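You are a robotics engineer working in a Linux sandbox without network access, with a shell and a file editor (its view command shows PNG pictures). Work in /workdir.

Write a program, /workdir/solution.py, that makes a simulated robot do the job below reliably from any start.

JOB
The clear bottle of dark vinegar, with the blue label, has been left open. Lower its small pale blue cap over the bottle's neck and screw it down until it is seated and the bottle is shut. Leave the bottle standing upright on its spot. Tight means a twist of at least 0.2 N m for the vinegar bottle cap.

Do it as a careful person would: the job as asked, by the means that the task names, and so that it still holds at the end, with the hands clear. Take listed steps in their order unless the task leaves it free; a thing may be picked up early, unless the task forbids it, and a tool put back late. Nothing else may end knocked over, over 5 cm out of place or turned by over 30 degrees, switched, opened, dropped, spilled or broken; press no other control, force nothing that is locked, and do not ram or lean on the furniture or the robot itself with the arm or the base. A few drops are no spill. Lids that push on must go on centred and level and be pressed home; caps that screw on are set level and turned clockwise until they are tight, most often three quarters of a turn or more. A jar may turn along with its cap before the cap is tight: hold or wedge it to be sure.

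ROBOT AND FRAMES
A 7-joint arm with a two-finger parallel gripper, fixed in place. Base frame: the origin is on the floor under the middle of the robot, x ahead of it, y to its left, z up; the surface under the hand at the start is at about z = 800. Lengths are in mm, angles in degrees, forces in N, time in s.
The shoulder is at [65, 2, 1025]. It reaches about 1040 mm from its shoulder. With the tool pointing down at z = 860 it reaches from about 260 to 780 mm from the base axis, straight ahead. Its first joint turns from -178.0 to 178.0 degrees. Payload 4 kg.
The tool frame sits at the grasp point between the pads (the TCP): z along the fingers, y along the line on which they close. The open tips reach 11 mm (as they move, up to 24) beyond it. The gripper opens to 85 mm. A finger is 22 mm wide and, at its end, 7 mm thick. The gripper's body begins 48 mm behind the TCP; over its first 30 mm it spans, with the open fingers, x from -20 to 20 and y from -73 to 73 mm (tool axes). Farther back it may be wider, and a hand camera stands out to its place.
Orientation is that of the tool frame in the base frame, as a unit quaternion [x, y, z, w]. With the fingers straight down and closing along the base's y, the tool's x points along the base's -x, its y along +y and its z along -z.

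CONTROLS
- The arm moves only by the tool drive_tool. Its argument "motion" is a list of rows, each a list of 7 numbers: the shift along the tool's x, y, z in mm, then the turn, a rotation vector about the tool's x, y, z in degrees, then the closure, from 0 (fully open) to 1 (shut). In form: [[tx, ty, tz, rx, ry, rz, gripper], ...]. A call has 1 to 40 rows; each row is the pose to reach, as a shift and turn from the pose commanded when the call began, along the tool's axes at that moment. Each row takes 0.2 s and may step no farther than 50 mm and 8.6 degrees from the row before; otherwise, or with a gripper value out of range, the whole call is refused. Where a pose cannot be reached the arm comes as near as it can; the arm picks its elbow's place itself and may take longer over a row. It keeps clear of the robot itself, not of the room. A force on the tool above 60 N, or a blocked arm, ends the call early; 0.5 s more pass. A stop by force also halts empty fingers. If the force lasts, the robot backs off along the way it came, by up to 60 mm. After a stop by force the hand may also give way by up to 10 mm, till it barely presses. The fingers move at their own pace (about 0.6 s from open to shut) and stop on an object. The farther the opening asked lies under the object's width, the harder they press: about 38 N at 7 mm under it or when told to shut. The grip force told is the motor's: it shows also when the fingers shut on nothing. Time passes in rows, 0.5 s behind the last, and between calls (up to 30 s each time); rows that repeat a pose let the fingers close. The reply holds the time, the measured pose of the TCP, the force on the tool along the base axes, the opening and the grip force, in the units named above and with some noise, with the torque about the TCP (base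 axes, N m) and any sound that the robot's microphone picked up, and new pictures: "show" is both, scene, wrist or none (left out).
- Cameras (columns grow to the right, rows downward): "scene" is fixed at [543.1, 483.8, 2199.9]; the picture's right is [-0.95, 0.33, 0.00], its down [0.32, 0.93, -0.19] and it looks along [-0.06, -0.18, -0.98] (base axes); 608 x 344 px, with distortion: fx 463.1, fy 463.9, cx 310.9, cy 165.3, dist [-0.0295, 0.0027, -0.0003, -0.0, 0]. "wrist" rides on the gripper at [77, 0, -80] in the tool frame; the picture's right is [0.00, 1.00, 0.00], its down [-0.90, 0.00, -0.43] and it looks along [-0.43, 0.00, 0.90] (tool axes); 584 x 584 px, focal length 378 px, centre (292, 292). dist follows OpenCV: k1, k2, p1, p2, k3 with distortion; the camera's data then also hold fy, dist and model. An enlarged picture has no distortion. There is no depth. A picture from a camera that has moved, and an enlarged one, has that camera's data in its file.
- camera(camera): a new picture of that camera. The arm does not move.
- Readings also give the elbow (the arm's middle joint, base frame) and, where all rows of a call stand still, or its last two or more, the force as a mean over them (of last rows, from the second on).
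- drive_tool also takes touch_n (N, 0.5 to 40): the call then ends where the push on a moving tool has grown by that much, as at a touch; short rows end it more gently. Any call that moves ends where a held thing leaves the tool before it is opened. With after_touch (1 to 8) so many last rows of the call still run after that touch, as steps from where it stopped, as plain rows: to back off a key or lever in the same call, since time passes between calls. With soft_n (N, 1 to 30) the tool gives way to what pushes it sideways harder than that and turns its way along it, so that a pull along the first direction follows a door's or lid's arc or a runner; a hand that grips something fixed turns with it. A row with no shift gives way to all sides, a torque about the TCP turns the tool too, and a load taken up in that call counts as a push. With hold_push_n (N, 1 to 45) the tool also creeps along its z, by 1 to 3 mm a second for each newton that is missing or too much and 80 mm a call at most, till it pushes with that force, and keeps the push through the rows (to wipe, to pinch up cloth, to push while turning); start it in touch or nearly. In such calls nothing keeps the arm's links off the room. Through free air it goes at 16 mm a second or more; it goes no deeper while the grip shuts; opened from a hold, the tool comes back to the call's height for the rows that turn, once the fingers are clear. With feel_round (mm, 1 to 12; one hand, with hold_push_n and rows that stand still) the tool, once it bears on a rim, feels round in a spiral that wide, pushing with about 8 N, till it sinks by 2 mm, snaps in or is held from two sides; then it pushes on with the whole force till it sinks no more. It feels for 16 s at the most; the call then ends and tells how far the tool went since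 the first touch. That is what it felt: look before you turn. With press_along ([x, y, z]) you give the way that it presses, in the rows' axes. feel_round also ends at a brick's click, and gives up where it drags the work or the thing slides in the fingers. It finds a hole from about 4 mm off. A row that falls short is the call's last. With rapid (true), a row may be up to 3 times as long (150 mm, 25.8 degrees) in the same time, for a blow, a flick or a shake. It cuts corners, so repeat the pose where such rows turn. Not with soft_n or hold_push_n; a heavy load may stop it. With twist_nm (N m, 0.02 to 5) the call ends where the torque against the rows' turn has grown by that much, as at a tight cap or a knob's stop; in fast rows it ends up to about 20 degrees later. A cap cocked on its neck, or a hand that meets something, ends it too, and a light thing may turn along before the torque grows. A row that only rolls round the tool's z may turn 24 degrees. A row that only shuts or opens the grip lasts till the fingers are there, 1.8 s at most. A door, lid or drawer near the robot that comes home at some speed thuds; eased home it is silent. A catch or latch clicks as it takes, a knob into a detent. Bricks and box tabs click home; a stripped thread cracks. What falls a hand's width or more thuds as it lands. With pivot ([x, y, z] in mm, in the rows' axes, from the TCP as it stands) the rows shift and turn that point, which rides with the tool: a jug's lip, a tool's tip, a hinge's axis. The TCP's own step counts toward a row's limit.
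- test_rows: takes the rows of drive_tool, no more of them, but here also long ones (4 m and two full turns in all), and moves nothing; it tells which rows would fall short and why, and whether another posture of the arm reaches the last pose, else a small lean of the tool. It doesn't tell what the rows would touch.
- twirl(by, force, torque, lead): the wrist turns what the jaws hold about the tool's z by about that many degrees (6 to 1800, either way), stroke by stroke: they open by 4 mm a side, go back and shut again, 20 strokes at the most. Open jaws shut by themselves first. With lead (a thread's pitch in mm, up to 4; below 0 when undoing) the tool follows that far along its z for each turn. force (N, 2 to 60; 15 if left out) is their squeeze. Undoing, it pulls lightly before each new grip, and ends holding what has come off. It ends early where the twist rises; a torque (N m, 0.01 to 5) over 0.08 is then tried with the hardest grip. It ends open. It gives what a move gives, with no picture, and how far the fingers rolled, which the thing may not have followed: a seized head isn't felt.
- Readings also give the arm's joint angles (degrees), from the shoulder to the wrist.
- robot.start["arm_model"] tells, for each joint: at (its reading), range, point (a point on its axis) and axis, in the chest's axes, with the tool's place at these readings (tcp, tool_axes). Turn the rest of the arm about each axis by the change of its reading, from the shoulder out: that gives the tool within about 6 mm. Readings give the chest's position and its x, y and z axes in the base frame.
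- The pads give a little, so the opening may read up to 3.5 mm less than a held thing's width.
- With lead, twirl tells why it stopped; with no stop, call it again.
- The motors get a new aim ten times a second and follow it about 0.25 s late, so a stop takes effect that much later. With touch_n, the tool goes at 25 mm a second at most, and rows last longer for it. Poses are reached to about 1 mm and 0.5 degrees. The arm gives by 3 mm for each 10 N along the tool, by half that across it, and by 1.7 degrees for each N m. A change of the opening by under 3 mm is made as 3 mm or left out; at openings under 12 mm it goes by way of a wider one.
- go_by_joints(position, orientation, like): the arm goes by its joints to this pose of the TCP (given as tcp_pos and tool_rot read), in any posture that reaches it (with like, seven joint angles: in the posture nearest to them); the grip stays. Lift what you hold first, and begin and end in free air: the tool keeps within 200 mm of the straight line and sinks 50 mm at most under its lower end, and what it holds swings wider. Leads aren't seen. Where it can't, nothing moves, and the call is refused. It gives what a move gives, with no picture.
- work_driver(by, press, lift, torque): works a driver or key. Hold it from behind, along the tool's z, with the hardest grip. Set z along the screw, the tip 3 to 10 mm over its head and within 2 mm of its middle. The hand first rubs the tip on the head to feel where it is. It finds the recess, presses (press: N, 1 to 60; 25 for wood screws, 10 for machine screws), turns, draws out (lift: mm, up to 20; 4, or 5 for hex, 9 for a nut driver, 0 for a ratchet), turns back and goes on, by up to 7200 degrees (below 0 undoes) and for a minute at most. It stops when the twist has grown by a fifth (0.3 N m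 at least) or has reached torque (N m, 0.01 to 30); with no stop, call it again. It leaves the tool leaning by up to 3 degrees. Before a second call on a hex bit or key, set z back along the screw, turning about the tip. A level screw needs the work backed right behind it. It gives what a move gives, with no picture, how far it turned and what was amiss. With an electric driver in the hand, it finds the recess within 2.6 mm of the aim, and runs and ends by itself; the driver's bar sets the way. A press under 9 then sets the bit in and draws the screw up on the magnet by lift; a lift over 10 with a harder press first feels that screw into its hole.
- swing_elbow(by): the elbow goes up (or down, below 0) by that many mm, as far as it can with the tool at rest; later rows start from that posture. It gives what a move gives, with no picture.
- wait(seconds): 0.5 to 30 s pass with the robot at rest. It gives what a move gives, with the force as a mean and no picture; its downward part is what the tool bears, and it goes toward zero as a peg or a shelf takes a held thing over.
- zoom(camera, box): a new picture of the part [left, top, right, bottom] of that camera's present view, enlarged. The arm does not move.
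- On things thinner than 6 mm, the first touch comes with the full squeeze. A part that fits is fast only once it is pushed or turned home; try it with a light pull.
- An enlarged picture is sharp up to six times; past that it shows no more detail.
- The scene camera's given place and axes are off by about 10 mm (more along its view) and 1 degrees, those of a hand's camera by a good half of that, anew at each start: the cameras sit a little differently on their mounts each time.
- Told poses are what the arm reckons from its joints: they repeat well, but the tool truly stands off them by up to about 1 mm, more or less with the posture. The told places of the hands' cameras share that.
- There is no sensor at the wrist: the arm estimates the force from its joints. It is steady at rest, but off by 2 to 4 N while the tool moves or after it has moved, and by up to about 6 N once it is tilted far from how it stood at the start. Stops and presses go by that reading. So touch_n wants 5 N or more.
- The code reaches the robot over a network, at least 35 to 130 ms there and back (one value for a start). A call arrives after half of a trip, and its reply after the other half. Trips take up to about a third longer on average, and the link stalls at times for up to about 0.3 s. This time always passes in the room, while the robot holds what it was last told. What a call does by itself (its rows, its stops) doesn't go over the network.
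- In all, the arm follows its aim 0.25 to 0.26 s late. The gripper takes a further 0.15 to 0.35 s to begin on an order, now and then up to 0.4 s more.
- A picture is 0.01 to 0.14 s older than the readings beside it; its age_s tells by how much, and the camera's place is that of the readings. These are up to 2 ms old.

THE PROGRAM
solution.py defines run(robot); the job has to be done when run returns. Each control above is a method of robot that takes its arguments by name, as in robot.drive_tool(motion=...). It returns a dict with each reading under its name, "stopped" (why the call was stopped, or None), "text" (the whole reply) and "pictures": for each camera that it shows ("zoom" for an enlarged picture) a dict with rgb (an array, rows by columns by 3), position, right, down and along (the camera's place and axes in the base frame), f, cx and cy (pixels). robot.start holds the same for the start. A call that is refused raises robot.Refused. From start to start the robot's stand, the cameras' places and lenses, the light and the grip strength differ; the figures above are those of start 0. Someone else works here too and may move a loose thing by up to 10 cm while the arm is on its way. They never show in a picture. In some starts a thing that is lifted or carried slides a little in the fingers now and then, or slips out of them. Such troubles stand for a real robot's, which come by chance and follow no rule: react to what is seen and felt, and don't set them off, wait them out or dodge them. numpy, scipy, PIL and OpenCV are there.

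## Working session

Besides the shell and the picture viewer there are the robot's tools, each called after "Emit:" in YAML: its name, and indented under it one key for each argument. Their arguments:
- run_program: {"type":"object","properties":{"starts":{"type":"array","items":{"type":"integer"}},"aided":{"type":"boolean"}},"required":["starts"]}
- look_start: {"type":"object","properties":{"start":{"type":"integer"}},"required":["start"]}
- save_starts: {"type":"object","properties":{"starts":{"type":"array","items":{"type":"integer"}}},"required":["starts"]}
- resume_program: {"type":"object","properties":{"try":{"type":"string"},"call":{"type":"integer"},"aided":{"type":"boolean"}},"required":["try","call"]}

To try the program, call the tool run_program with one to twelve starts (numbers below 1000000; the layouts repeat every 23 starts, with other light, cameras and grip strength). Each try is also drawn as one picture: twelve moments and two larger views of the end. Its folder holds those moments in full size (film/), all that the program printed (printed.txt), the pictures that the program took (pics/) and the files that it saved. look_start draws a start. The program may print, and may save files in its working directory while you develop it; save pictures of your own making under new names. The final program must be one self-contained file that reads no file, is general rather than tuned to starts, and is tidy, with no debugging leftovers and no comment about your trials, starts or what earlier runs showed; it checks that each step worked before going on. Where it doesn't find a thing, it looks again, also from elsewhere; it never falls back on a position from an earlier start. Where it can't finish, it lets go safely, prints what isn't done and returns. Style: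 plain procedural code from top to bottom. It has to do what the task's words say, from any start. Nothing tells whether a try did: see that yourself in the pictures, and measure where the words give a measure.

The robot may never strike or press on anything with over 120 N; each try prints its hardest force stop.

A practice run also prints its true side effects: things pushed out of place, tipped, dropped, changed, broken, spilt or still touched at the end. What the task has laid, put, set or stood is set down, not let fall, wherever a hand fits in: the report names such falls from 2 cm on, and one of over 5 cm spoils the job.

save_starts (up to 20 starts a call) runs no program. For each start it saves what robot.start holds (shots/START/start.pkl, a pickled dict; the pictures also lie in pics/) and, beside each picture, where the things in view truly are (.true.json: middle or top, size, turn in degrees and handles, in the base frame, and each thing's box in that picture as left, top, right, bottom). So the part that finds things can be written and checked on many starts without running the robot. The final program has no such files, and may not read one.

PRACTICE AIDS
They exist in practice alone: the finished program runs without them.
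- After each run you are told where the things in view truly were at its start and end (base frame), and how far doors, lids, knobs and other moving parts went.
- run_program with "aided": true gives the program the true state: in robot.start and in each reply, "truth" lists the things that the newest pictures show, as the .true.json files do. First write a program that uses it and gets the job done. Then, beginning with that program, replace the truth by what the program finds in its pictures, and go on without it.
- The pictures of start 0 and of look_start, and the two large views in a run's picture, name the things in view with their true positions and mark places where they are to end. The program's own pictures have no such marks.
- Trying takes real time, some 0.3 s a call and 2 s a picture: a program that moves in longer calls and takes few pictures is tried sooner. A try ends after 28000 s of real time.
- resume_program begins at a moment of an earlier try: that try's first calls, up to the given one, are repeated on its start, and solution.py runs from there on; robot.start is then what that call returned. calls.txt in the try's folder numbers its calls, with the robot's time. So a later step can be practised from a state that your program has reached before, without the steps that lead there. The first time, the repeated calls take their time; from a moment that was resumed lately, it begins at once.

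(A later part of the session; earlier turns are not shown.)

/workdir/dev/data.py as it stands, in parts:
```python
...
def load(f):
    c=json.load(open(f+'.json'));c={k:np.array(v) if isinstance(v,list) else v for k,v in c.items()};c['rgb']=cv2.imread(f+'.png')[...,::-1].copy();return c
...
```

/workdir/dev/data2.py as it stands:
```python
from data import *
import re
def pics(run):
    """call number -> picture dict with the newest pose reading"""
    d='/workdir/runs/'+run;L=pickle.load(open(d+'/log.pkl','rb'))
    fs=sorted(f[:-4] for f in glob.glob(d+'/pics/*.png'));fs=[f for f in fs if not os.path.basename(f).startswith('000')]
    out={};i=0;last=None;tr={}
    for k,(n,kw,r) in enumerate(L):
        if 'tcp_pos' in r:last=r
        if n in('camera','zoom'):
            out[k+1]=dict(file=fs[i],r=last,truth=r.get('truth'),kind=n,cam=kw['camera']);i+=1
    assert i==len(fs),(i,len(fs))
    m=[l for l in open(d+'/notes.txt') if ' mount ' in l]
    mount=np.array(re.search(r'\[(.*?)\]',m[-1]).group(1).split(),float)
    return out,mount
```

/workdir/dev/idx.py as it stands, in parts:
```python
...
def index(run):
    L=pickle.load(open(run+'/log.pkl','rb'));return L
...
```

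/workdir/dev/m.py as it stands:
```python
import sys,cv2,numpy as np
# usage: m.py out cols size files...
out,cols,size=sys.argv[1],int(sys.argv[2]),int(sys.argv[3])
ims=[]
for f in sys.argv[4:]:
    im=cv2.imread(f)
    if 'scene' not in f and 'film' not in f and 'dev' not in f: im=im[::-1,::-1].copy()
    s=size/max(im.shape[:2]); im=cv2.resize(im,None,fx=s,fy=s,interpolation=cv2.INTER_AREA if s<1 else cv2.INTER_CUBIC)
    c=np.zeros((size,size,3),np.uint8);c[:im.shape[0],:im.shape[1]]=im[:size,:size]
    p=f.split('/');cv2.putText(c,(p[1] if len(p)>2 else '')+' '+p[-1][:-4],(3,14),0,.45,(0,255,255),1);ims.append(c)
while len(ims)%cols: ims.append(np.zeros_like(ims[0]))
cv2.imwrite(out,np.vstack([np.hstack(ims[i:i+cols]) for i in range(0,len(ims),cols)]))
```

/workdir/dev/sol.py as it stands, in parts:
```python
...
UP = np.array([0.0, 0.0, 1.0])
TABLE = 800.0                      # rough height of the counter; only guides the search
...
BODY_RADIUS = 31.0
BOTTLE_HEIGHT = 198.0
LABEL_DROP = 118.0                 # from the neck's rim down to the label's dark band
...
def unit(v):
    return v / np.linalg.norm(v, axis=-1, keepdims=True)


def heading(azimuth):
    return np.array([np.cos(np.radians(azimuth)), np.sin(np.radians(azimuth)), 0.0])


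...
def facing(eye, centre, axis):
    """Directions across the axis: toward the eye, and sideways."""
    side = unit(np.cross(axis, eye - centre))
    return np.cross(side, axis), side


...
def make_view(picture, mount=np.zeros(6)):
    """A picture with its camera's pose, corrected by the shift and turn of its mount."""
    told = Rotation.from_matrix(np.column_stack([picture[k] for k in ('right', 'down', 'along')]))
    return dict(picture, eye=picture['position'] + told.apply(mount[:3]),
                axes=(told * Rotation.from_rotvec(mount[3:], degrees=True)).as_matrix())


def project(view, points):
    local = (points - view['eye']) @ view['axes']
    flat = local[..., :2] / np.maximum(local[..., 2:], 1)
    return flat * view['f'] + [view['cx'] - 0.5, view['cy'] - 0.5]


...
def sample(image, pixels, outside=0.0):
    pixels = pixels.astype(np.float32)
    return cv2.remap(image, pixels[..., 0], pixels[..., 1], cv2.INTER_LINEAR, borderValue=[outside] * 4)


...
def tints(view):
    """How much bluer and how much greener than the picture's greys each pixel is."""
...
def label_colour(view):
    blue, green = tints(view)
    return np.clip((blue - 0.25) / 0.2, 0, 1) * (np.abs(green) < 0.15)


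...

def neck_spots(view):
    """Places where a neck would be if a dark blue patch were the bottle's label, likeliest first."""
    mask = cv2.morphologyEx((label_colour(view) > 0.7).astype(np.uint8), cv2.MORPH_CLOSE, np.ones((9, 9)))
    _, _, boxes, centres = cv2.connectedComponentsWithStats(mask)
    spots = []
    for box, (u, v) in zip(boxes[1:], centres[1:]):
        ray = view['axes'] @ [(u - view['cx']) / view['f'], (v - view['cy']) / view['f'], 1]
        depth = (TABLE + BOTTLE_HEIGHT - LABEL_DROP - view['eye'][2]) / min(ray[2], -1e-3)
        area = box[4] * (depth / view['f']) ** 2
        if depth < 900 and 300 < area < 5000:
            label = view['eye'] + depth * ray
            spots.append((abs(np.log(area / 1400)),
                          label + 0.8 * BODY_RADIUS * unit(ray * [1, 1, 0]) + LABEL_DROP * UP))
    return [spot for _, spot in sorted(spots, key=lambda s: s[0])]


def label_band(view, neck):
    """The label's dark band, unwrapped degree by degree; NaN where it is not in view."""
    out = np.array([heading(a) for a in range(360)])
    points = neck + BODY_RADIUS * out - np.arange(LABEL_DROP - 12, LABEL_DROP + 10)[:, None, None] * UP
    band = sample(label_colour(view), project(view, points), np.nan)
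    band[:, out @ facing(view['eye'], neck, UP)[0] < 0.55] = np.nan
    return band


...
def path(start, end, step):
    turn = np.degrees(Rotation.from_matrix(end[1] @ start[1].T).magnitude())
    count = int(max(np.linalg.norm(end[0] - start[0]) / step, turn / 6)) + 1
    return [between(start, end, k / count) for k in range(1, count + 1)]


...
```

```bash
cd /workdir && cat runs/024_start56/notes.txt | cut -c1-200; cat runs/024_start56/calls.txt | head -40 | cut -c1-200; ls runs/024_start56 runs/024_start56/film
```

```text
3 mount [-1.15  5.15 -2.13  0.5   0.36  0.63] 0.67 0.97 c[382 212 831 y-45 t0] b[557 619 899 y-31 t0]
4 neck [558.44 621.51 993.73] 0.61 0.97 c[382 212 831 y-45 t0] b[557 619 899 y-31 t0]
7 cap [557.88 610.71 849.36] [ 0.02 -0.01  1.  ] 0.41 c[382 212 831 y-45 t0] b[557 619 899 y-31 t0]
8 cap [385.08 214.96 847.3 ] [-0.   -0.01  1.  ] 0.83 c[382 212 831 y-45 t0] b[557 619 899 y-31 t0]
9 cap [658.61 743.29 792.65] [0.05 0.07 1.  ] 0.26 c[382 212 831 y-45 t0] b[557 619 899 y-31 t0]
13 cap [381.86 210.83 830.29] [-0.  0.  1.] 0.87 c[382 212 831 y-45 t0] b[557 619 899 y-31 t0]
16 cap [381.34 211.95 830.45] [-0.    0.01  1.  ] 0.83 c[382 212 831 y-45 t0] b[557 619 899 y-31 t0]
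18 cap [381.34 212.06 830.87] [ 0.   -0.01  1.  ] 0.83 c[382 212 831 y-45 t0] b[557 619 899 y-31 t0]
19 picked az 103.23 23.1 c[382 212 832 y-45 t0] b[557 619 899 y-31 t0]
21   ! drive_tool stopped in row 3: the held thing left the tool; the commanded pose is now the measured one  c[367 288 833 y74 t180] b[557 619 899 y-31 t0]
26 cap [369.26 293.71 831.36] [0.01 0.04 1.  ] 0.81 c[367 288 831 y74 t180] b[557 619 899 y-31 t0]
27 cap [557.46 609.87 850.52] [ 0.02 -0.    1.  ] 0.41 c[367 288 831 y74 t180] b[557 619 899 y-31 t0]
28 cap [658.22 738.62 798.54] [0.08 0.02 1.  ] 0.23 c[367 288 831 y74 t180] b[557 619 899 y-31 t0]
32 cap [367.42 287.19 831.75] [-0.01  0.02  1.  ] 0.73 c[367 288 831 y74 t180] b[557 619 899 y-31 t0]
35 cap [364.88 293.62 827.83] [0.03 0.01 1.  ] 0.67 c[367 288 831 y74 t180] b[557 619 899 y-31 t0]
37 cap [365.9  291.3  830.37] [0.01 0.01 1.  ] 0.74 c[367 288 831 y74 t180] b[557 619 899 y-31 t0]
39 picked az 113.05 24.0 c[368 288 832 y74 t180] b[557 619 899 y-31 t0]
44 neck [557.2  620.02 996.05] 0.73 0.98 c[519 503 1110 y34 t177] b[557 619 899 y-31 t0]
44 cap [ 519.84  507.52 1108.8 ] [ 0.03 -0.04  1.  ] 0.74 c[519 503 1110 y34 t177] b[557 619 899 y-31 t0]
47 neck [557.13 619.84 997.02] 0.67 0.98 c[557 615 1030 y49 t179] b[557 619 899 y-31 t0]
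47 cap [ 557.55  620.27 1028.29] [-0.   -0.02  1.  ] 0.63 c[557 615 1030 y49 t179] b[557 619 899 y-31 t0]
54   ! drive_tool stopped in row 6: the force on the tool changed by as much as was asked; the commanded pose now lies on the row's line, as far along as the tool got  c[557 615 1012 y49 t180] b[557 6
54 depth 0.24 az 86.27 c[557 615 1012 y49 t180] b[557 619 899 y-31 t0]
56 cap [ 556.8   617.41 1030.59] [-0.02  0.04  1.  ] 0.64 c[557 615 1031 y49 t180] b[557 619 899 y-31 t0]
59 neck [556.82 619.65 996.69] 0.59 0.98 c[558 615 1033 y50 t178] b[557 619 899 y-31 t0]
59 cap [ 557.23  620.4  1030.77] [-0.01 -0.05  1.  ] 0.6 c[558 615 1033 y50 t178] b[557 619 899 y-31 t0]
62   ! drive_tool stopped in row 7: the force on the tool changed by as much as was asked; the commanded pose now lies on the row's line, as far along as the tool got  c[557 614 1012 y50 t179] b[557 6
62 depth 1.25 az 86.27 c[557 614 1012 y50 t179] b[557 619 899 y-31 t0]
64 cap [ 556.7   616.56 1031.69] [-0.01  0.01  1.  ] 0.62 c[557 614 1033 y50 t179] b[557 619 899 y-31 t0]
67 neck [556.78 619.82 997.  ] 0.62 0.97 c[558 617 1033 y50 t178] b[557 619 899 y-31 t0]
67 cap [ 557.57  619.63 1032.07] [-0.01  0.    1.  ] 0.53 c[558 617 1033 y50 t178] b[557 619 899 y-31 t0]
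72   ! drive_tool stopped in row 6: the force on the tool changed by as much as was asked; the commanded pose now lies on the row's line, as far along as the tool got  c[557 617 1012 y50 t178] b[557 6
72 depth -0.8 az 86.28 c[557 617 1012 y50 t178] b[557 619 899 y-31 t0]
74 cap [ 556.04  619.4  1029.56] [-0.01  0.    1.  ] 0.61 c[557 617 1030 y50 t178] b[557 619 899 y-31 t0]
77 neck [556.91 619.51 997.01] 0.62 0.97 c[557 617 1035 y50 t178] b[557 619 899 y-31 t0]
77 cap [ 557.27  619.65 1034.03] [ 0.01 -0.    1.  ] 0.54 c[557 617 1035 y50 t178] b[557 619 899 y-31 t0]
79   ! drive_tool stopped in row 6: the force on the tool changed by as much as was asked; the commanded pose now lies on the row's line, as far along as the tool got  c[557 617 1012 y50 t178] b[557 6
79 depth -0.92 az 86.29 c[557 617 1012 y50 t178] b[557 619 899 y-31 t0]
81 cap [ 556.91  618.69 1030.31] [ 0.   -0.02  1.  ] 0.64 c[557 617 1030 y50 t178] b[557 619 899 y-31 t0]
84 neck [556.93 619.63 996.88] 0.65 0.98 c[556 618 1034 y50 t179] b[557 619 899 y-31 t0]
84 cap [ 555.85  619.84 1033.97] [-0.  0.  1.] 0.56 c[556 618 1034 y50 t179] b[557 619 899 y-31 t0]
91   ! drive_tool stopped in row 6: the force on the tool changed by as much as was asked; the commanded pose now lies on the row's line, as far along as the tool got  c[557 618 1012 y50 t179] b[557 6
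91 depth -1.71 az 86.27 c[557 618 1012 y50 t179] b[557 619 899 y-31 t0]
93 cap [ 556.45  620.04 1029.45] [-0.01  0.01  1.  ] 0.63 c[557 618 1029 y50 t180] b[557 619 899 y-31 t0]
96 neck [556.97 619.63 996.91] 0.66 0.98 c[558 618 1035 y50 t179] b[557 619 899 y-31 t0]
96 cap [ 557.81  619.97 1034.23] [0.   0.02 1.  ] 0.55 c[558 618 1035 y50 t179] b[557 619 899 y-31 t0]
103   ! drive_tool stopped in row 6: the force on the tool changed by as much as was asked; the commanded pose now lies on the row's line, as far along as the tool got  c[556 617 1012 y50 t178] b[557 
103 depth -0.84 az 86.27 c[556 617 1012 y50 t178] b[557 619 899 y-31 t0]
108 cap [ 369.11  283.8  1034.21] [ 0.01 -0.08  1.  ] 0.57 c[371 282 1035 y77 t173] b[557 619 899 y-31 t0]
110   ! drive_tool stopped in row 9: the force on the tool changed by as much as was asked; the commanded pose now lies on the row's line, as far along as the tool got  c[368 289 832 y77 t177] b[557 6
1 14.4 s go_by_joints
2 15.7 s drive_tool
3 15.8 s camera
4 19.4 s zoom
5 21.3 s drive_tool
6 21.6 s camera
7 21.9 s zoom
8 23.2 s zoom
9 24.1 s zoom
10 27.8 s drive_tool
11 29.7 s drive_tool
12 29.8 s camera
13 30.2 s zoom
14 33.4 s drive_tool
15 33.6 s camera
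16 33.7 s zoom
17 36.7 s drive_tool
18 36.8 s camera
19 40.0 s drive_tool
20 41.9 s drive_tool
21 43.1 s drive_tool
22 44.5 s drive_tool
23 46.2 s drive_tool
24 47.4 s drive_tool
25 47.5 s camera
26 47.9 s zoom
27 49.2 s zoom
28 50.4 s zoom
29 53.0 s drive_tool
30 54.5 s drive_tool
31 54.6 s camera
32 55.0 s zoom
33 58.5 s drive_tool
34 58.8 s camera
35 59.0 s zoom
36 62.3 s drive_tool
37 62.4 s camera
38 64.7 s drive_tool
39 66.4 s drive_tool
40 68.2 s drive_tool
runs/024_start56:
calls.txt
film
film.png
log.pkl
notes.txt
pics
printed.txt
solution.py

runs/024_start56/film:
00_0s.png
01_19s.png
02_33s.png
03_46s.png
04_58s.png
05_70s.png
06_89s.png
07_105s.png
08_129s.png
09_146s.png
10_173s.png
11_190s.png
```

```bash
cd /workdir && ls runs/024_start56/pics/*.png | head -30; cat runs/024_start56/printed.txt | head -30; python3 - <<'E'
import pickle
L=pickle.load(open('runs/024_start56/log.pkl','rb'))
for k in (19,20,21,22):
    n,kw,r=L[k]; print(k+1,n,r['text'][:700]); print()
for t in L[30][2]['truth']: print(t)
E
```

```text
runs/024_start56/pics/000_scene.png
runs/024_start56/pics/000_wrist.png
runs/024_start56/pics/004_wrist.png
runs/024_start56/pics/005_zoom.png
runs/024_start56/pics/008_scene.png
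runs/024_start56/pics/009_zoom.png
runs/024_start56/pics/010_zoom.png
runs/024_start56/pics/011_zoom.png
runs/024_start56/pics/015_wrist.png
runs/024_start56/pics/016_zoom.png
runs/024_start56/pics/019_wrist.png
runs/024_start56/pics/020_zoom.png
runs/024_start56/pics/022_wrist.png
runs/024_start56/pics/031_scene.png
runs/024_start56/pics/032_zoom.png
runs/024_start56/pics/033_zoom.png
runs/024_start56/pics/034_zoom.png
runs/024_start56/pics/038_wrist.png
runs/024_start56/pics/039_zoom.png
runs/024_start56/pics/042_wrist.png
runs/024_start56/pics/043_zoom.png
runs/024_start56/pics/045_wrist.png
runs/024_start56/pics/053_wrist.png
runs/024_start56/pics/054_zoom.png
runs/024_start56/pics/057_wrist.png
runs/024_start56/pics/058_zoom.png
runs/024_start56/pics/069_wrist.png
runs/024_start56/pics/072_wrist.png
runs/024_start56/pics/073_zoom.png
runs/024_start56/pics/079_wrist.png
Fetching the cap anew: the cap slipped out of the fingers.
Not done: the cap is not on the bottle, because the cap does not go over the neck.
20 drive_tool clock: 41.9
tcp_pos: [383.3, 203.9, 907.4]
tool_rot: [0.736, -0.585, -0.266, -0.212]
contact_force: [1.8, -1.1, 0.9]
mean force: [1.71, -1.24, 1.47]
torque: [-0.05, 0.07, -0.05]
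opening: 34.8
gripper_force: 23.0
joint angles: [6.3, 26.2, 6.3, 118.6, -50.8, 58.5, -40.7]
elbow: [245.9, 15.0, 1401.9]
joints allow a turn about the tool's z of: [140.0, -340.0]
chest position: [0.0, -0.0, 1024.9]
chest axes: [[1.0, 0.0, 0.0], [0.0, 1.0, 0.0], [0.0, 0.0, 1.0]]

21 drive_tool clock: 43.1
tcp_pos: [383.6, 204.7, 987.1]
tool_rot: [0.737, -0.583, -0.27, -0.212]
contact_force: [4.7, 0.1, 0.7]
torque: [-0.16, 0.47, 0.35]
opening: 0.9
gripper_force: 2.6
joint angles: [7.4, 17.8, 7.6, 112.2, -44.8, 68.9, -52.7]
elbow: [189.0, 10.9, 1425.2]
joints allow a turn about the tool's z of: [130.0, -350.0]
chest position: [0.1, -0.0, 1024.9]
chest axes: [[1.0, 0.0, -0.0001], [0.0, 1.0, 0.0], [0.0001, 0.0, 1.0]]
stopped in row 3: the held thing left the tool; the commanded pose is now the measured one

22 drive_tool clock: 44.5
tcp_pos: [383.7, 204.7, 987.2]
tool_rot: [0.736, -0.583, -0.27, -0.212]
contact_force: [4.6, 0.0, 1.0]
mean force: [4.61, -0.06, 0.97]
torque: [-0.19, 0.45, 0.33]
opening: 47.3
gripper_force: 0.1
joint angles: [7.3, 17.8, 7.5, 112.2, -44.8, 69.0, -52.7]
elbow: [189.0, 10.9, 1425.2]
joints allow a turn about the tool's z of: [130.0, -350.0]
chest position: [0.0, -0.0, 1024.9]
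chest axes: [[1.0, 0.0, 0.0], [0.0, 1.0, 0.0], [0.0, 0.0, 1.0]]

23 drive_tool clock: 46.2
tcp_pos: [383.7, 204.7, 1088.9]
tool_rot: [0.736, -0.583, -0.27, -0.212]
contact_force: [1.3, -1.0, 0.9]
mean force: [1.28, -0.86, 1.69]
torque: [-0.06, 0.02, 0.0]
opening: 46.7
gripper_force: 0.1
joint angles: [8.0, 10.4, 7.9, 100.8, -40.7, 82.5, -66.2]
elbow: [137.1, 5.0, 1438.0]
joints allow a turn about the tool's z of: [110.0, -240.0]
chest position: [0.0, -0.0, 1024.9]
chest axes: [[1.0, 0.0, 0.0], [0.0, 1.0, 0.0], [0.0, 0.0, 1.0]]

{'name': 'vinegar bottle', 'centre': [557.0, 619.0, 899.0], 'size': [62.0, 62.0, 198.0], 'yaw': -31.0, 'tilt': 0, 'foot_top_z': [800.0, 998.0]}
{'name': 'vinegar bottle cap', 'centre': [367.0, 288.0, 831.0], 'size': [36.0, 34.0, 27.0], 'yaw': 74.0, 'tilt': 180, 'foot_top_z': [818.0, 845.0]}
{'name': 'leek', 'centre': [477.0, 316.0, 829.0], 'size': [436.0, 44.0, 23.0], 'yaw': -45.0, 'tilt': 0, 'foot_top_z': [818.0, 841.0]}
{'name': 'bamboo chopping board', 'centre': [359.0, 282.0, 809.0], 'size': [333.0, 229.0, 18.0], 'yaw': -45.0, 'tilt': 0, 'foot_top_z': [800.0, 818.0]}
{'name': 'scrap of leek skin', 'centre': [259.0, 151.0, 801.0], 'size': [8.0, 5.0, 3.0], 'yaw': -40.0, 'tilt': 0, 'foot_top_z': [800.0, 803.0]}
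{'name': 'small rice bowl', 'centre': [442.0, 445.0, 828.0], 'size': [116.0, 116.0, 57.0], 'yaw': -65.0, 'tilt': 0, 'foot_top_z': [800.0, 857.0]}
{'name': 'piece of raw pork', 'centre': [444.0, 448.0, 824.0], 'corners': [[477.0, 456.0, 826.0], [425.0, 477.0, 823.0], [406.0, 441.0, 823.0], [449.0, 411.0, 826.0]], 'top_z': 845.0}
{'name': 'glass wok lid', 'centre': [189.0, 374.0, 839.0], 'size': [295.0, 295.0, 56.0], 'yaw': -45.0, 'tilt': 5, 'foot_top_z': [796.0, 883.0]}
{'name': 'large soup bowl', 'centre': [589.0, 485.0, 855.0], 'size': [163.0, 163.0, 80.0], 'yaw': 105.0, 'tilt': 2, 'foot_top_z': [812.0, 898.0]}
{'name': 'white china plate', 'centre': [590.0, 487.0, 823.0], 'size': [186.0, 186.0, 26.0], 'yaw': -41.0, 'tilt': 2, 'foot_top_z': [807.0, 839.0]}
{'name': 'white china plate', 'centre': [593.0, 488.0, 817.0], 'size': [186.0, 186.0, 26.0], 'yaw': 55.0, 'tilt': 0, 'foot_top_z': [804.0, 830.0]}
{'name': 'steel plate', 'centre': [594.0, 489.0, 812.0], 'size': [196.0, 196.0, 24.0], 'yaw': -45.0, 'tilt': 0, 'foot_top_z': [800.0, 824.0]}
{'name': 'dip dish', 'centre': [771.0, 326.0, 815.0], 'size': [85.0, 83.0, 30.0], 'yaw': -45.0, 'tilt': 0, 'foot_top_z': [800.0, 830.0]}
```

```bash
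cd /workdir && P=runs/024_start56/pics; python3 dev/m.py dev/v.png 4 380 $P/009_zoom.png $P/016_zoom.png $P/020_zoom.png $P/022_wrist.png $P/032_zoom.png $P/039_zoom.png $P/043_zoom.png $P/045_wrist.png $P/010_zoom.png $P/038_wrist.png $P/053_wrist.png $P/058_zoom.png
```

```text
(no output)
```

View /workdir/dev/v.png

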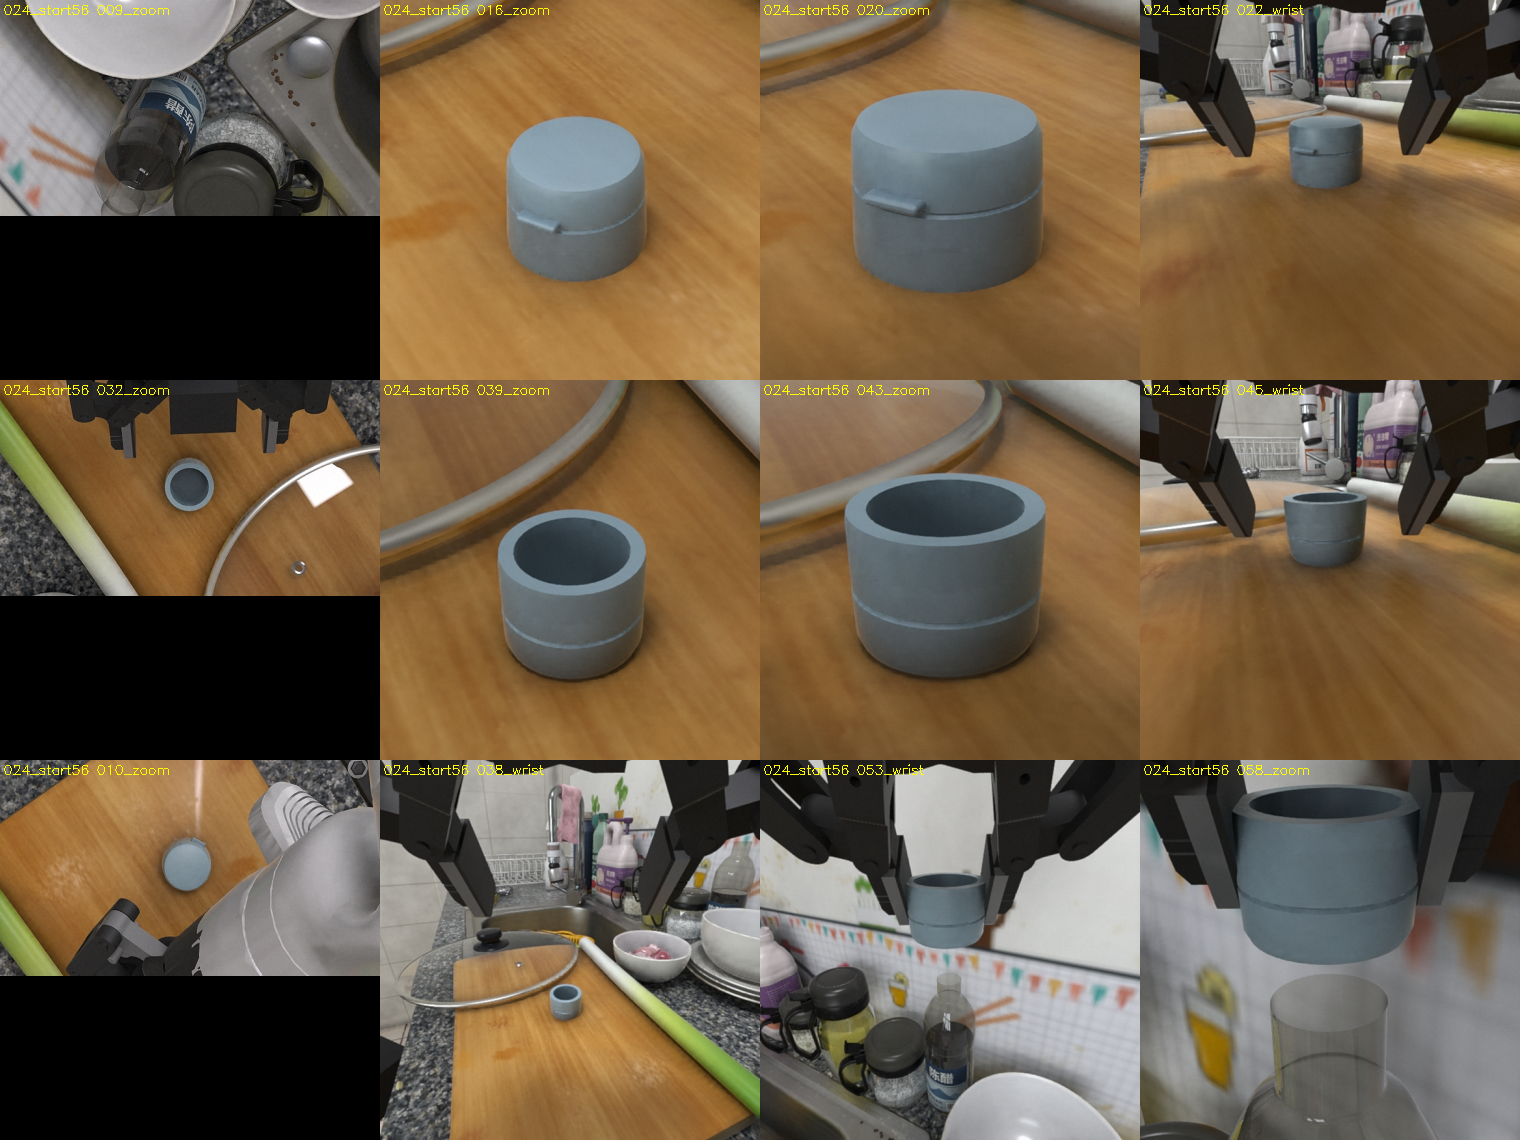

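View /workdir/runs/024_start56/pics/031_scene.png

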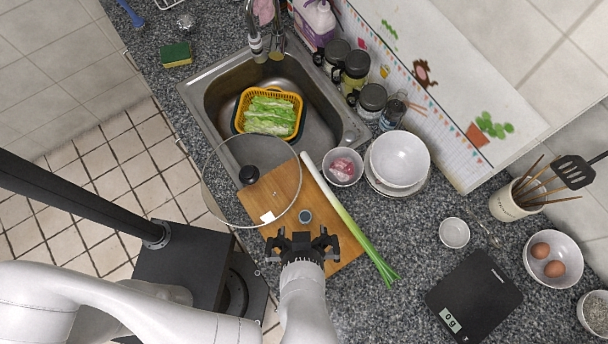

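```bash
cd /workdir && cat > dev/t12.py <<'E'
import sys;sys.path.insert(0,'dev')
from data2 import *
import sol;sol.note=lambda *a:None
from sol import *
B=[np.array(b,float) for b in ((628,549,998),(593,584,998),(557,619,998))]
for d in sorted(glob.glob('runs/02[34]_*')):
    run=d[5:];P,mount=pics(run)
    k=min(P);v=make_view(load(P[k]['file']),mount)
    blue,green=tints(v)
    best=None
    for b in B:
        out=np.array([heading(a) for a in range(0,360,3)]);out=out[out@facing(v['eye'],b,UP)[0]>.55]
        pts=b+31*out-np.arange(106,128)[:,None,None]*UP
        bl=sample(blue,project(v,pts));gr=sample(green,project(v,pts))
        s=np.percentile(bl,80)
        if best is None or s>best[0]:best=(s,b,np.percentile(bl,[20,50,80,95]),np.median(gr[bl>np.percentile(bl,70)]))
    sp=neck_spots(v)
    print(run,best[1][:1],np.round(best[2],2),round(float(best[3]),2),[int(np.linalg.norm(s-best[1])) for s in sp])
E
OMP_NUM_THREADS=1 python3 dev/t12.py; python3 -c "
import pickle
d=pickle.load(open('shots/2/start.pkl','rb'));print(d['arm_model']['range'])"
```

```text
023_start40 [593.] [0.07 0.31 0.46 0.53] -0.0 [556, 3]
023_start41 [557.] [0.09 0.26 0.42 0.51] -0.0 [3]
023_start42 [593.] [0.08 0.24 0.42 0.51] -0.0 [545]
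023_start43 [557.] [0.07 0.28 0.43 0.51] -0.0 [5]
023_start44 [593.] [0.12 0.34 0.49 0.53] 0.0 [554, 14]
023_start45 [593.] [0.09 0.29 0.47 0.51] -0.01 [541, 1]
023_start46 [628.] [0.08 0.3  0.48 0.52] -0.0 [571, 3]
023_start47 [557.] [0.16 0.36 0.48 0.53] 0.0 [18]
023_start48 [593.] [0.11 0.35 0.48 0.51] 0.0 [573, 4]
023_start49 [628.] [0.1  0.36 0.49 0.52] -0.0 [587, 6]
023_start50 [557.] [0.08 0.22 0.38 0.51] -0.01 []
023_start51 [593.] [0.12 0.34 0.49 0.52] 0.0 [563, 3]
024_start41 [557.] [0.09 0.27 0.42 0.51] -0.0 [3]
024_start45 [593.] [0.1  0.3  0.47 0.53] -0.0 [545, 2]
024_start50 [557.] [0.09 0.23 0.39 0.52] -0.01 [3]
024_start52 [628.] [0.09 0.36 0.5  0.53] 0.0 [589, 5]
024_start53 [557.] [0.09 0.23 0.4  0.5 ] -0.0 []
024_start54 [593.] [0.09 0.28 0.45 0.51] -0.0 [574, 3]
024_start55 [628.] [0.09 0.33 0.49 0.54] 0.0 [568, 3]
024_start56 [557.] [0.08 0.23 0.42 0.51] -0.0 [2]
024_start57 [593.] [0.13 0.35 0.49 0.52] 0.0 [15, 542]
024_start58 [557.] [0.08 0.25 0.41 0.51] -0.0 []
024_start59 [593.] [0.09 0.28 0.45 0.51] -0.0 [593, 6]
024_start60 [557.] [0.1  0.29 0.46 0.51] -0.0 [7]
[[-175.0, 175.0], [-126.0, 126.0], [-175.0, 175.0], [2.0, 145.0], [-175.0, 175.0], [-117.0, 117.0], [-175.0, 175.0]]
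```

```bash
cd /workdir && python3 - <<'E'
s=open('dev/sol.py').read()
s=s.replace("""    mask = cv2.morphologyEx((label_colour(view) > 0.7).astype(np.uint8), cv2.MORPH_CLOSE, np.ones((9, 9)))
""","""    mask = (cv2.GaussianBlur(label_colour(view), (0, 0), 3) > 0.3).astype(np.uint8)
""").replace("depth < 900 and 300 < area < 5000","depth < 900 and 200 < area < 6000").replace("spots.append((abs(np.log(area / 1400)),","spots.append((abs(np.log(area / 1400)),")
open('dev/sol.py','w').write(s)
E
cat >> dev/t12.py <<'E'
    mask = (cv2.GaussianBlur(label_colour(v), (0, 0), 3) > 0.3).astype(np.uint8)
    _, _, boxes, centres = cv2.connectedComponentsWithStats(mask)
    o=[]
    for box, (u, w) in zip(boxes[1:], centres[1:]):
        ray = v['axes'] @ [(u - v['cx']) / v['f'], (w - v['cy']) / v['f'], 1]
        depth = (880 - v['eye'][2]) / min(ray[2], -1e-3)
        o.append((int(depth),int(box[4] * (depth / v['f']) ** 2)))
    print('     ',[x for x in o if x[0]<900])
E
OMP_NUM_THREADS=1 python3 dev/t12.py | cut -c1-9,10-12,13-200 | awk '{print}' | sed 's/\[0\.[^]]*\]//' 
```

```text
023_start40 [593.]  -0.0 [562, 18, 20, 287, 56]
      [(343, 211), (480, 202), (524, 359), (534, 250), (637, 1701)]
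023_start41 [557.]  -0.0 [16, 285]
      [(362, 212), (508, 172), (558, 301), (568, 90)]
023_start42 [593.]  -0.0 [547, 18, 293]
      [(341, 308), (487, 173), (531, 313), (543, 118), (627, 1066)]
023_start43 [557.]  -0.0 [17, 286]
      [(345, 283), (493, 186), (544, 303), (554, 88)]
023_start44 [593.]  0.0 [566, 5, 53, 290]
      [(338, 226), (486, 277), (536, 857), (643, 1914)]
023_start45 [593.]  -0.01 [544, 1, 57]
      [(318, 141), (347, 35), (470, 219), (519, 667), (614, 1049)]
023_start46 [628.]  -0.0 [585, 20, 18, 60]
      [(321, 61), (350, 102), (481, 230), (525, 344), (533, 342), (657, 2813)]
023_start47 [557.]  0.0 [1, 286, 55]
      [(356, 319), (507, 247), (554, 946)]
023_start48 [593.]  0.0 [578, 18, 292, 21, 54]
      [(347, 313), (494, 235), (539, 408), (549, 307), (662, 2232)]
023_start49 [628.]  -0.0 [6, 596, 52]
      [(327, 186), (471, 261), (520, 820), (656, 3040)]
023_start50 [557.]  -0.01 [289, 14]
      [(355, 282), (506, 165), (555, 281), (565, 35)]
023_start51 [593.]  0.0 [572, 3, 55, 293]
      [(346, 243), (495, 258), (545, 790), (657, 2187)]
024_start41 [557.]  -0.0 [17, 291]
      [(351, 226), (506, 172), (555, 294), (565, 96)]
024_start45 [593.]  -0.0 [547, 17, 21, 56, 292]
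      [(320, 217), (469, 224), (515, 378), (525, 282), (615, 1165)]
024_start50 [557.]  -0.01 [14, 288]
      [(356, 271), (506, 169), (556, 291), (566, 65)]
024_start52 [628.]  0.0 [5, 601, 53]
      [(310, 65), (336, 150), (470, 262), (520, 821), (658, 3111)]
024_start53 [557.]  -0.0 [17]
      [(346, 30), (376, 98), (504, 162), (553, 253), (563, 68)]
024_start54 [593.]  -0.0 [576, 19, 21]
      [(323, 62), (337, 40), (354, 72), (483, 193), (528, 319), (539, 210), (651, 2562)]
024_start55 [628.]  0.0 [2, 583, 298, 58]
      [(335, 274), (480, 245), (527, 778), (654, 2762)]
024_start56 [557.]  -0.0 [16, 286]
      [(353, 289), (498, 179), (546, 305), (556, 121), (880, 92)]
024_start57 [593.]  0.0 [2, 546, 288, 54]
      [(332, 318), (479, 284), (527, 925), (624, 911)]
024_start58 [557.]  -0.0 [16, 285, 512]
      [(359, 226), (504, 176), (554, 293), (566, 42), (627, 209)]
024_start59 [593.]  -0.0 [605, 19, 293, 56, 24]
      [(339, 224), (485, 213), (533, 335), (545, 202), (687, 3077)]
024_start60 [557.]  -0.0 [7, 285, 55]
      [(343, 272), (496, 229), (549, 683)]
```

```bash
cd /workdir && python3 - <<'E'
s=open('dev/sol.py').read()
a=s.index("def neck_spots");b=s.index("def label_band")
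s=s[:a]+'''def neck_spots(view):
    """Places where a neck would be if a dark blue patch were the bottle's label, likeliest first."""
    blue = cv2.GaussianBlur(label_colour(view), (0, 0), 9)
    peaks = (blue == cv2.dilate(blue, np.ones((41, 41)))) & (blue > 0.1)
    spots = []
    for v, u in np.argwhere(peaks)[np.argsort(-blue[peaks])]:
        ray = view['axes'] @ [(u - view['cx']) / view['f'], (v - view['cy']) / view['f'], 1]
        depth = (TABLE + BOTTLE_HEIGHT - LABEL_DROP - view['eye'][2]) / min(ray[2], -1e-3)
        if depth < 900:
            spots.append(view['eye'] + depth * ray + 0.8 * BODY_RADIUS * unit(ray * [1, 1, 0]) + LABEL_DROP * UP)
    return spots


'''+s[b:]
open('dev/sol.py','w').write(s)
E
cat > dev/t12.py <<'E'
import sys;sys.path.insert(0,'dev')
from data2 import *
import sol;sol.note=lambda *a:None
from sol import *
B=[np.array(b,float) for b in ((628,549,998),(593,584,998),(557,619,998))]
for d in sorted(glob.glob('runs/02[34]_*')):
    run=d[5:];P,mount=pics(run)
    k=min(P);v=make_view(load(P[k]['file']),mount)
    blue=cv2.GaussianBlur(label_colour(v), (0, 0), 9)
    sp=neck_spots(v)
    print(run,[(int(min(np.linalg.norm(s-b) for b in B)),round(float(sample(blue,project(v,(s-118*UP-25*unit((s-v['eye'])*[1,1,0]))[None,None]))[0,0]),2)) for s in sp])
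E
OMP_NUM_THREADS=1 python3 dev/t12.py
```

```text
023_start40 [(529, 0.61), (16, 0.25), (268, 0.15)]
023_start41 [(13, 0.19), (282, 0.16)]
023_start42 [(503, 0.54), (16, 0.21), (289, 0.18), (269, 0.17)]
023_start43 [(15, 0.2), (279, 0.17)]
023_start44 [(522, 0.69), (14, 0.28), (281, 0.17)]
023_start45 [(499, 0.61), (15, 0.26), (283, 0.16)]
023_start46 [(474, 0.44), (18, 0.24), (267, 0.14), (288, 0.13)]
023_start47 [(9, 0.3), (294, 0.18), (278, 0.18), (790, 0.1)]
023_start48 [(562, 0.57), (15, 0.26), (280, 0.19)]
023_start49 [(470, 0.48), (18, 0.25), (266, 0.16)]
023_start50 [(11, 0.19), (295, 0.18)]
023_start51 [(537, 0.7), (15, 0.26), (283, 0.17)]
024_start41 [(15, 0.2), (294, 0.16), (803, 0.11)]
024_start45 [(503, 0.65), (16, 0.26), (285, 0.18)]
024_start50 [(11, 0.19), (294, 0.15)]
024_start52 [(526, 0.43), (18, 0.27), (266, 0.17)]
024_start53 [(16, 0.17), (278, 0.13)]
024_start54 [(574, 0.68), (18, 0.22), (288, 0.14)]
024_start55 [(463, 0.44), (18, 0.26), (286, 0.18)]
024_start56 [(13, 0.21), (279, 0.19), (769, 0.11)]
024_start57 [(501, 0.51), (13, 0.32), (279, 0.22)]
024_start58 [(14, 0.19), (516, 0.17), (281, 0.16)]
024_start59 [(655, 0.49), (17, 0.22), (278, 0.17)]
024_start60 [(13, 0.24), (290, 0.18), (685, 0.1)]
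```

```bash
cd /workdir && for d in runs/02[34]_*; do grep -E '^[0-9]+ neck' $d/notes.txt | head -3 | sed 's/ c\[.*//' | awk -v d=${d:5} '{ if ($1<9) printf "%s | ", $0} END {print ""}' | sed -E 's/\.[0-9]+ +/ /; s/neck //g'; done | cut -c1-150
```

```text
4 [161 915.34 991.55] 0.17 0.12  | 5 [593.63 585.64 995.87] 0.61 0.97  | 
4 [558 620.5  995.6 ] 0.62 0.97  | 
4 [154 950.37 975.69] 0.17 0.05  | 
4 [559 619.77 996.38] 0.57 0.97  | 
4 [153 966.57 986.14] 0.17 0.15  | 5 [592.55 583.64 999.69] 0.6 0.98  | 
4 [ 178 909.02 1021.27] 0.17 0.1  | 5 [592.65 584.4  996.63] 0.6 0.97  | 
4 [ 210 856.36 1000.85] 0.19 0.27  | 5 [629.73 550.42 993.6 ] 0.61 0.95  | 
4 [557 619.5  997.97] 0.55 0.97  | 
4 [ 171 888.32 1000.97] 0.18 0.13  | 5 [593.72 584.23 998.32] 0.54 0.97  | 
4 [ 183 1005.51  966.03] 0.21 0.23  | 5 [627.74 548.73 999.59] 0.55 0.97  | 

4 [151 977.   981.87] 0.18 0.15  | 5 [592.93 584.01 998.31] 0.61 0.97  | 
4 [559 621.   994.18] 0.54 0.97 | 
4 [ 177 914.17 1022.  ] 0.16 0.12 | 5 [592.62 584.78 996.88] 0.61 0.97 | 
4 [557 622.45 994.84] 0.61 0.95 | 
4 [188 972.11 976.82] 0.2 0.18 | 5 [627.61 549.01 999.13] 0.49 0.97 | 

4 [ 147 1003.71  976.48] 0.17 0.23 | 5 [594.29 585.87 994.63] 0.56 0.97 | 
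4 [197 927.5  976.14] 0.22 0.23 | 5 [629.75 550.17 994.71] 0.62 0.95 | 
4 [558 621.51 993.73] 0.61 0.97 | 
4 [592 583.97 998.92] 0.55 0.98 | 

4 [ 165 920.15 1004.81] 0.19 0.22 | 5 [593.4  583.46 998.96] 0.57 0.97 | 
4 [558 618.66 998.88] 0.59 0.97 | 
```

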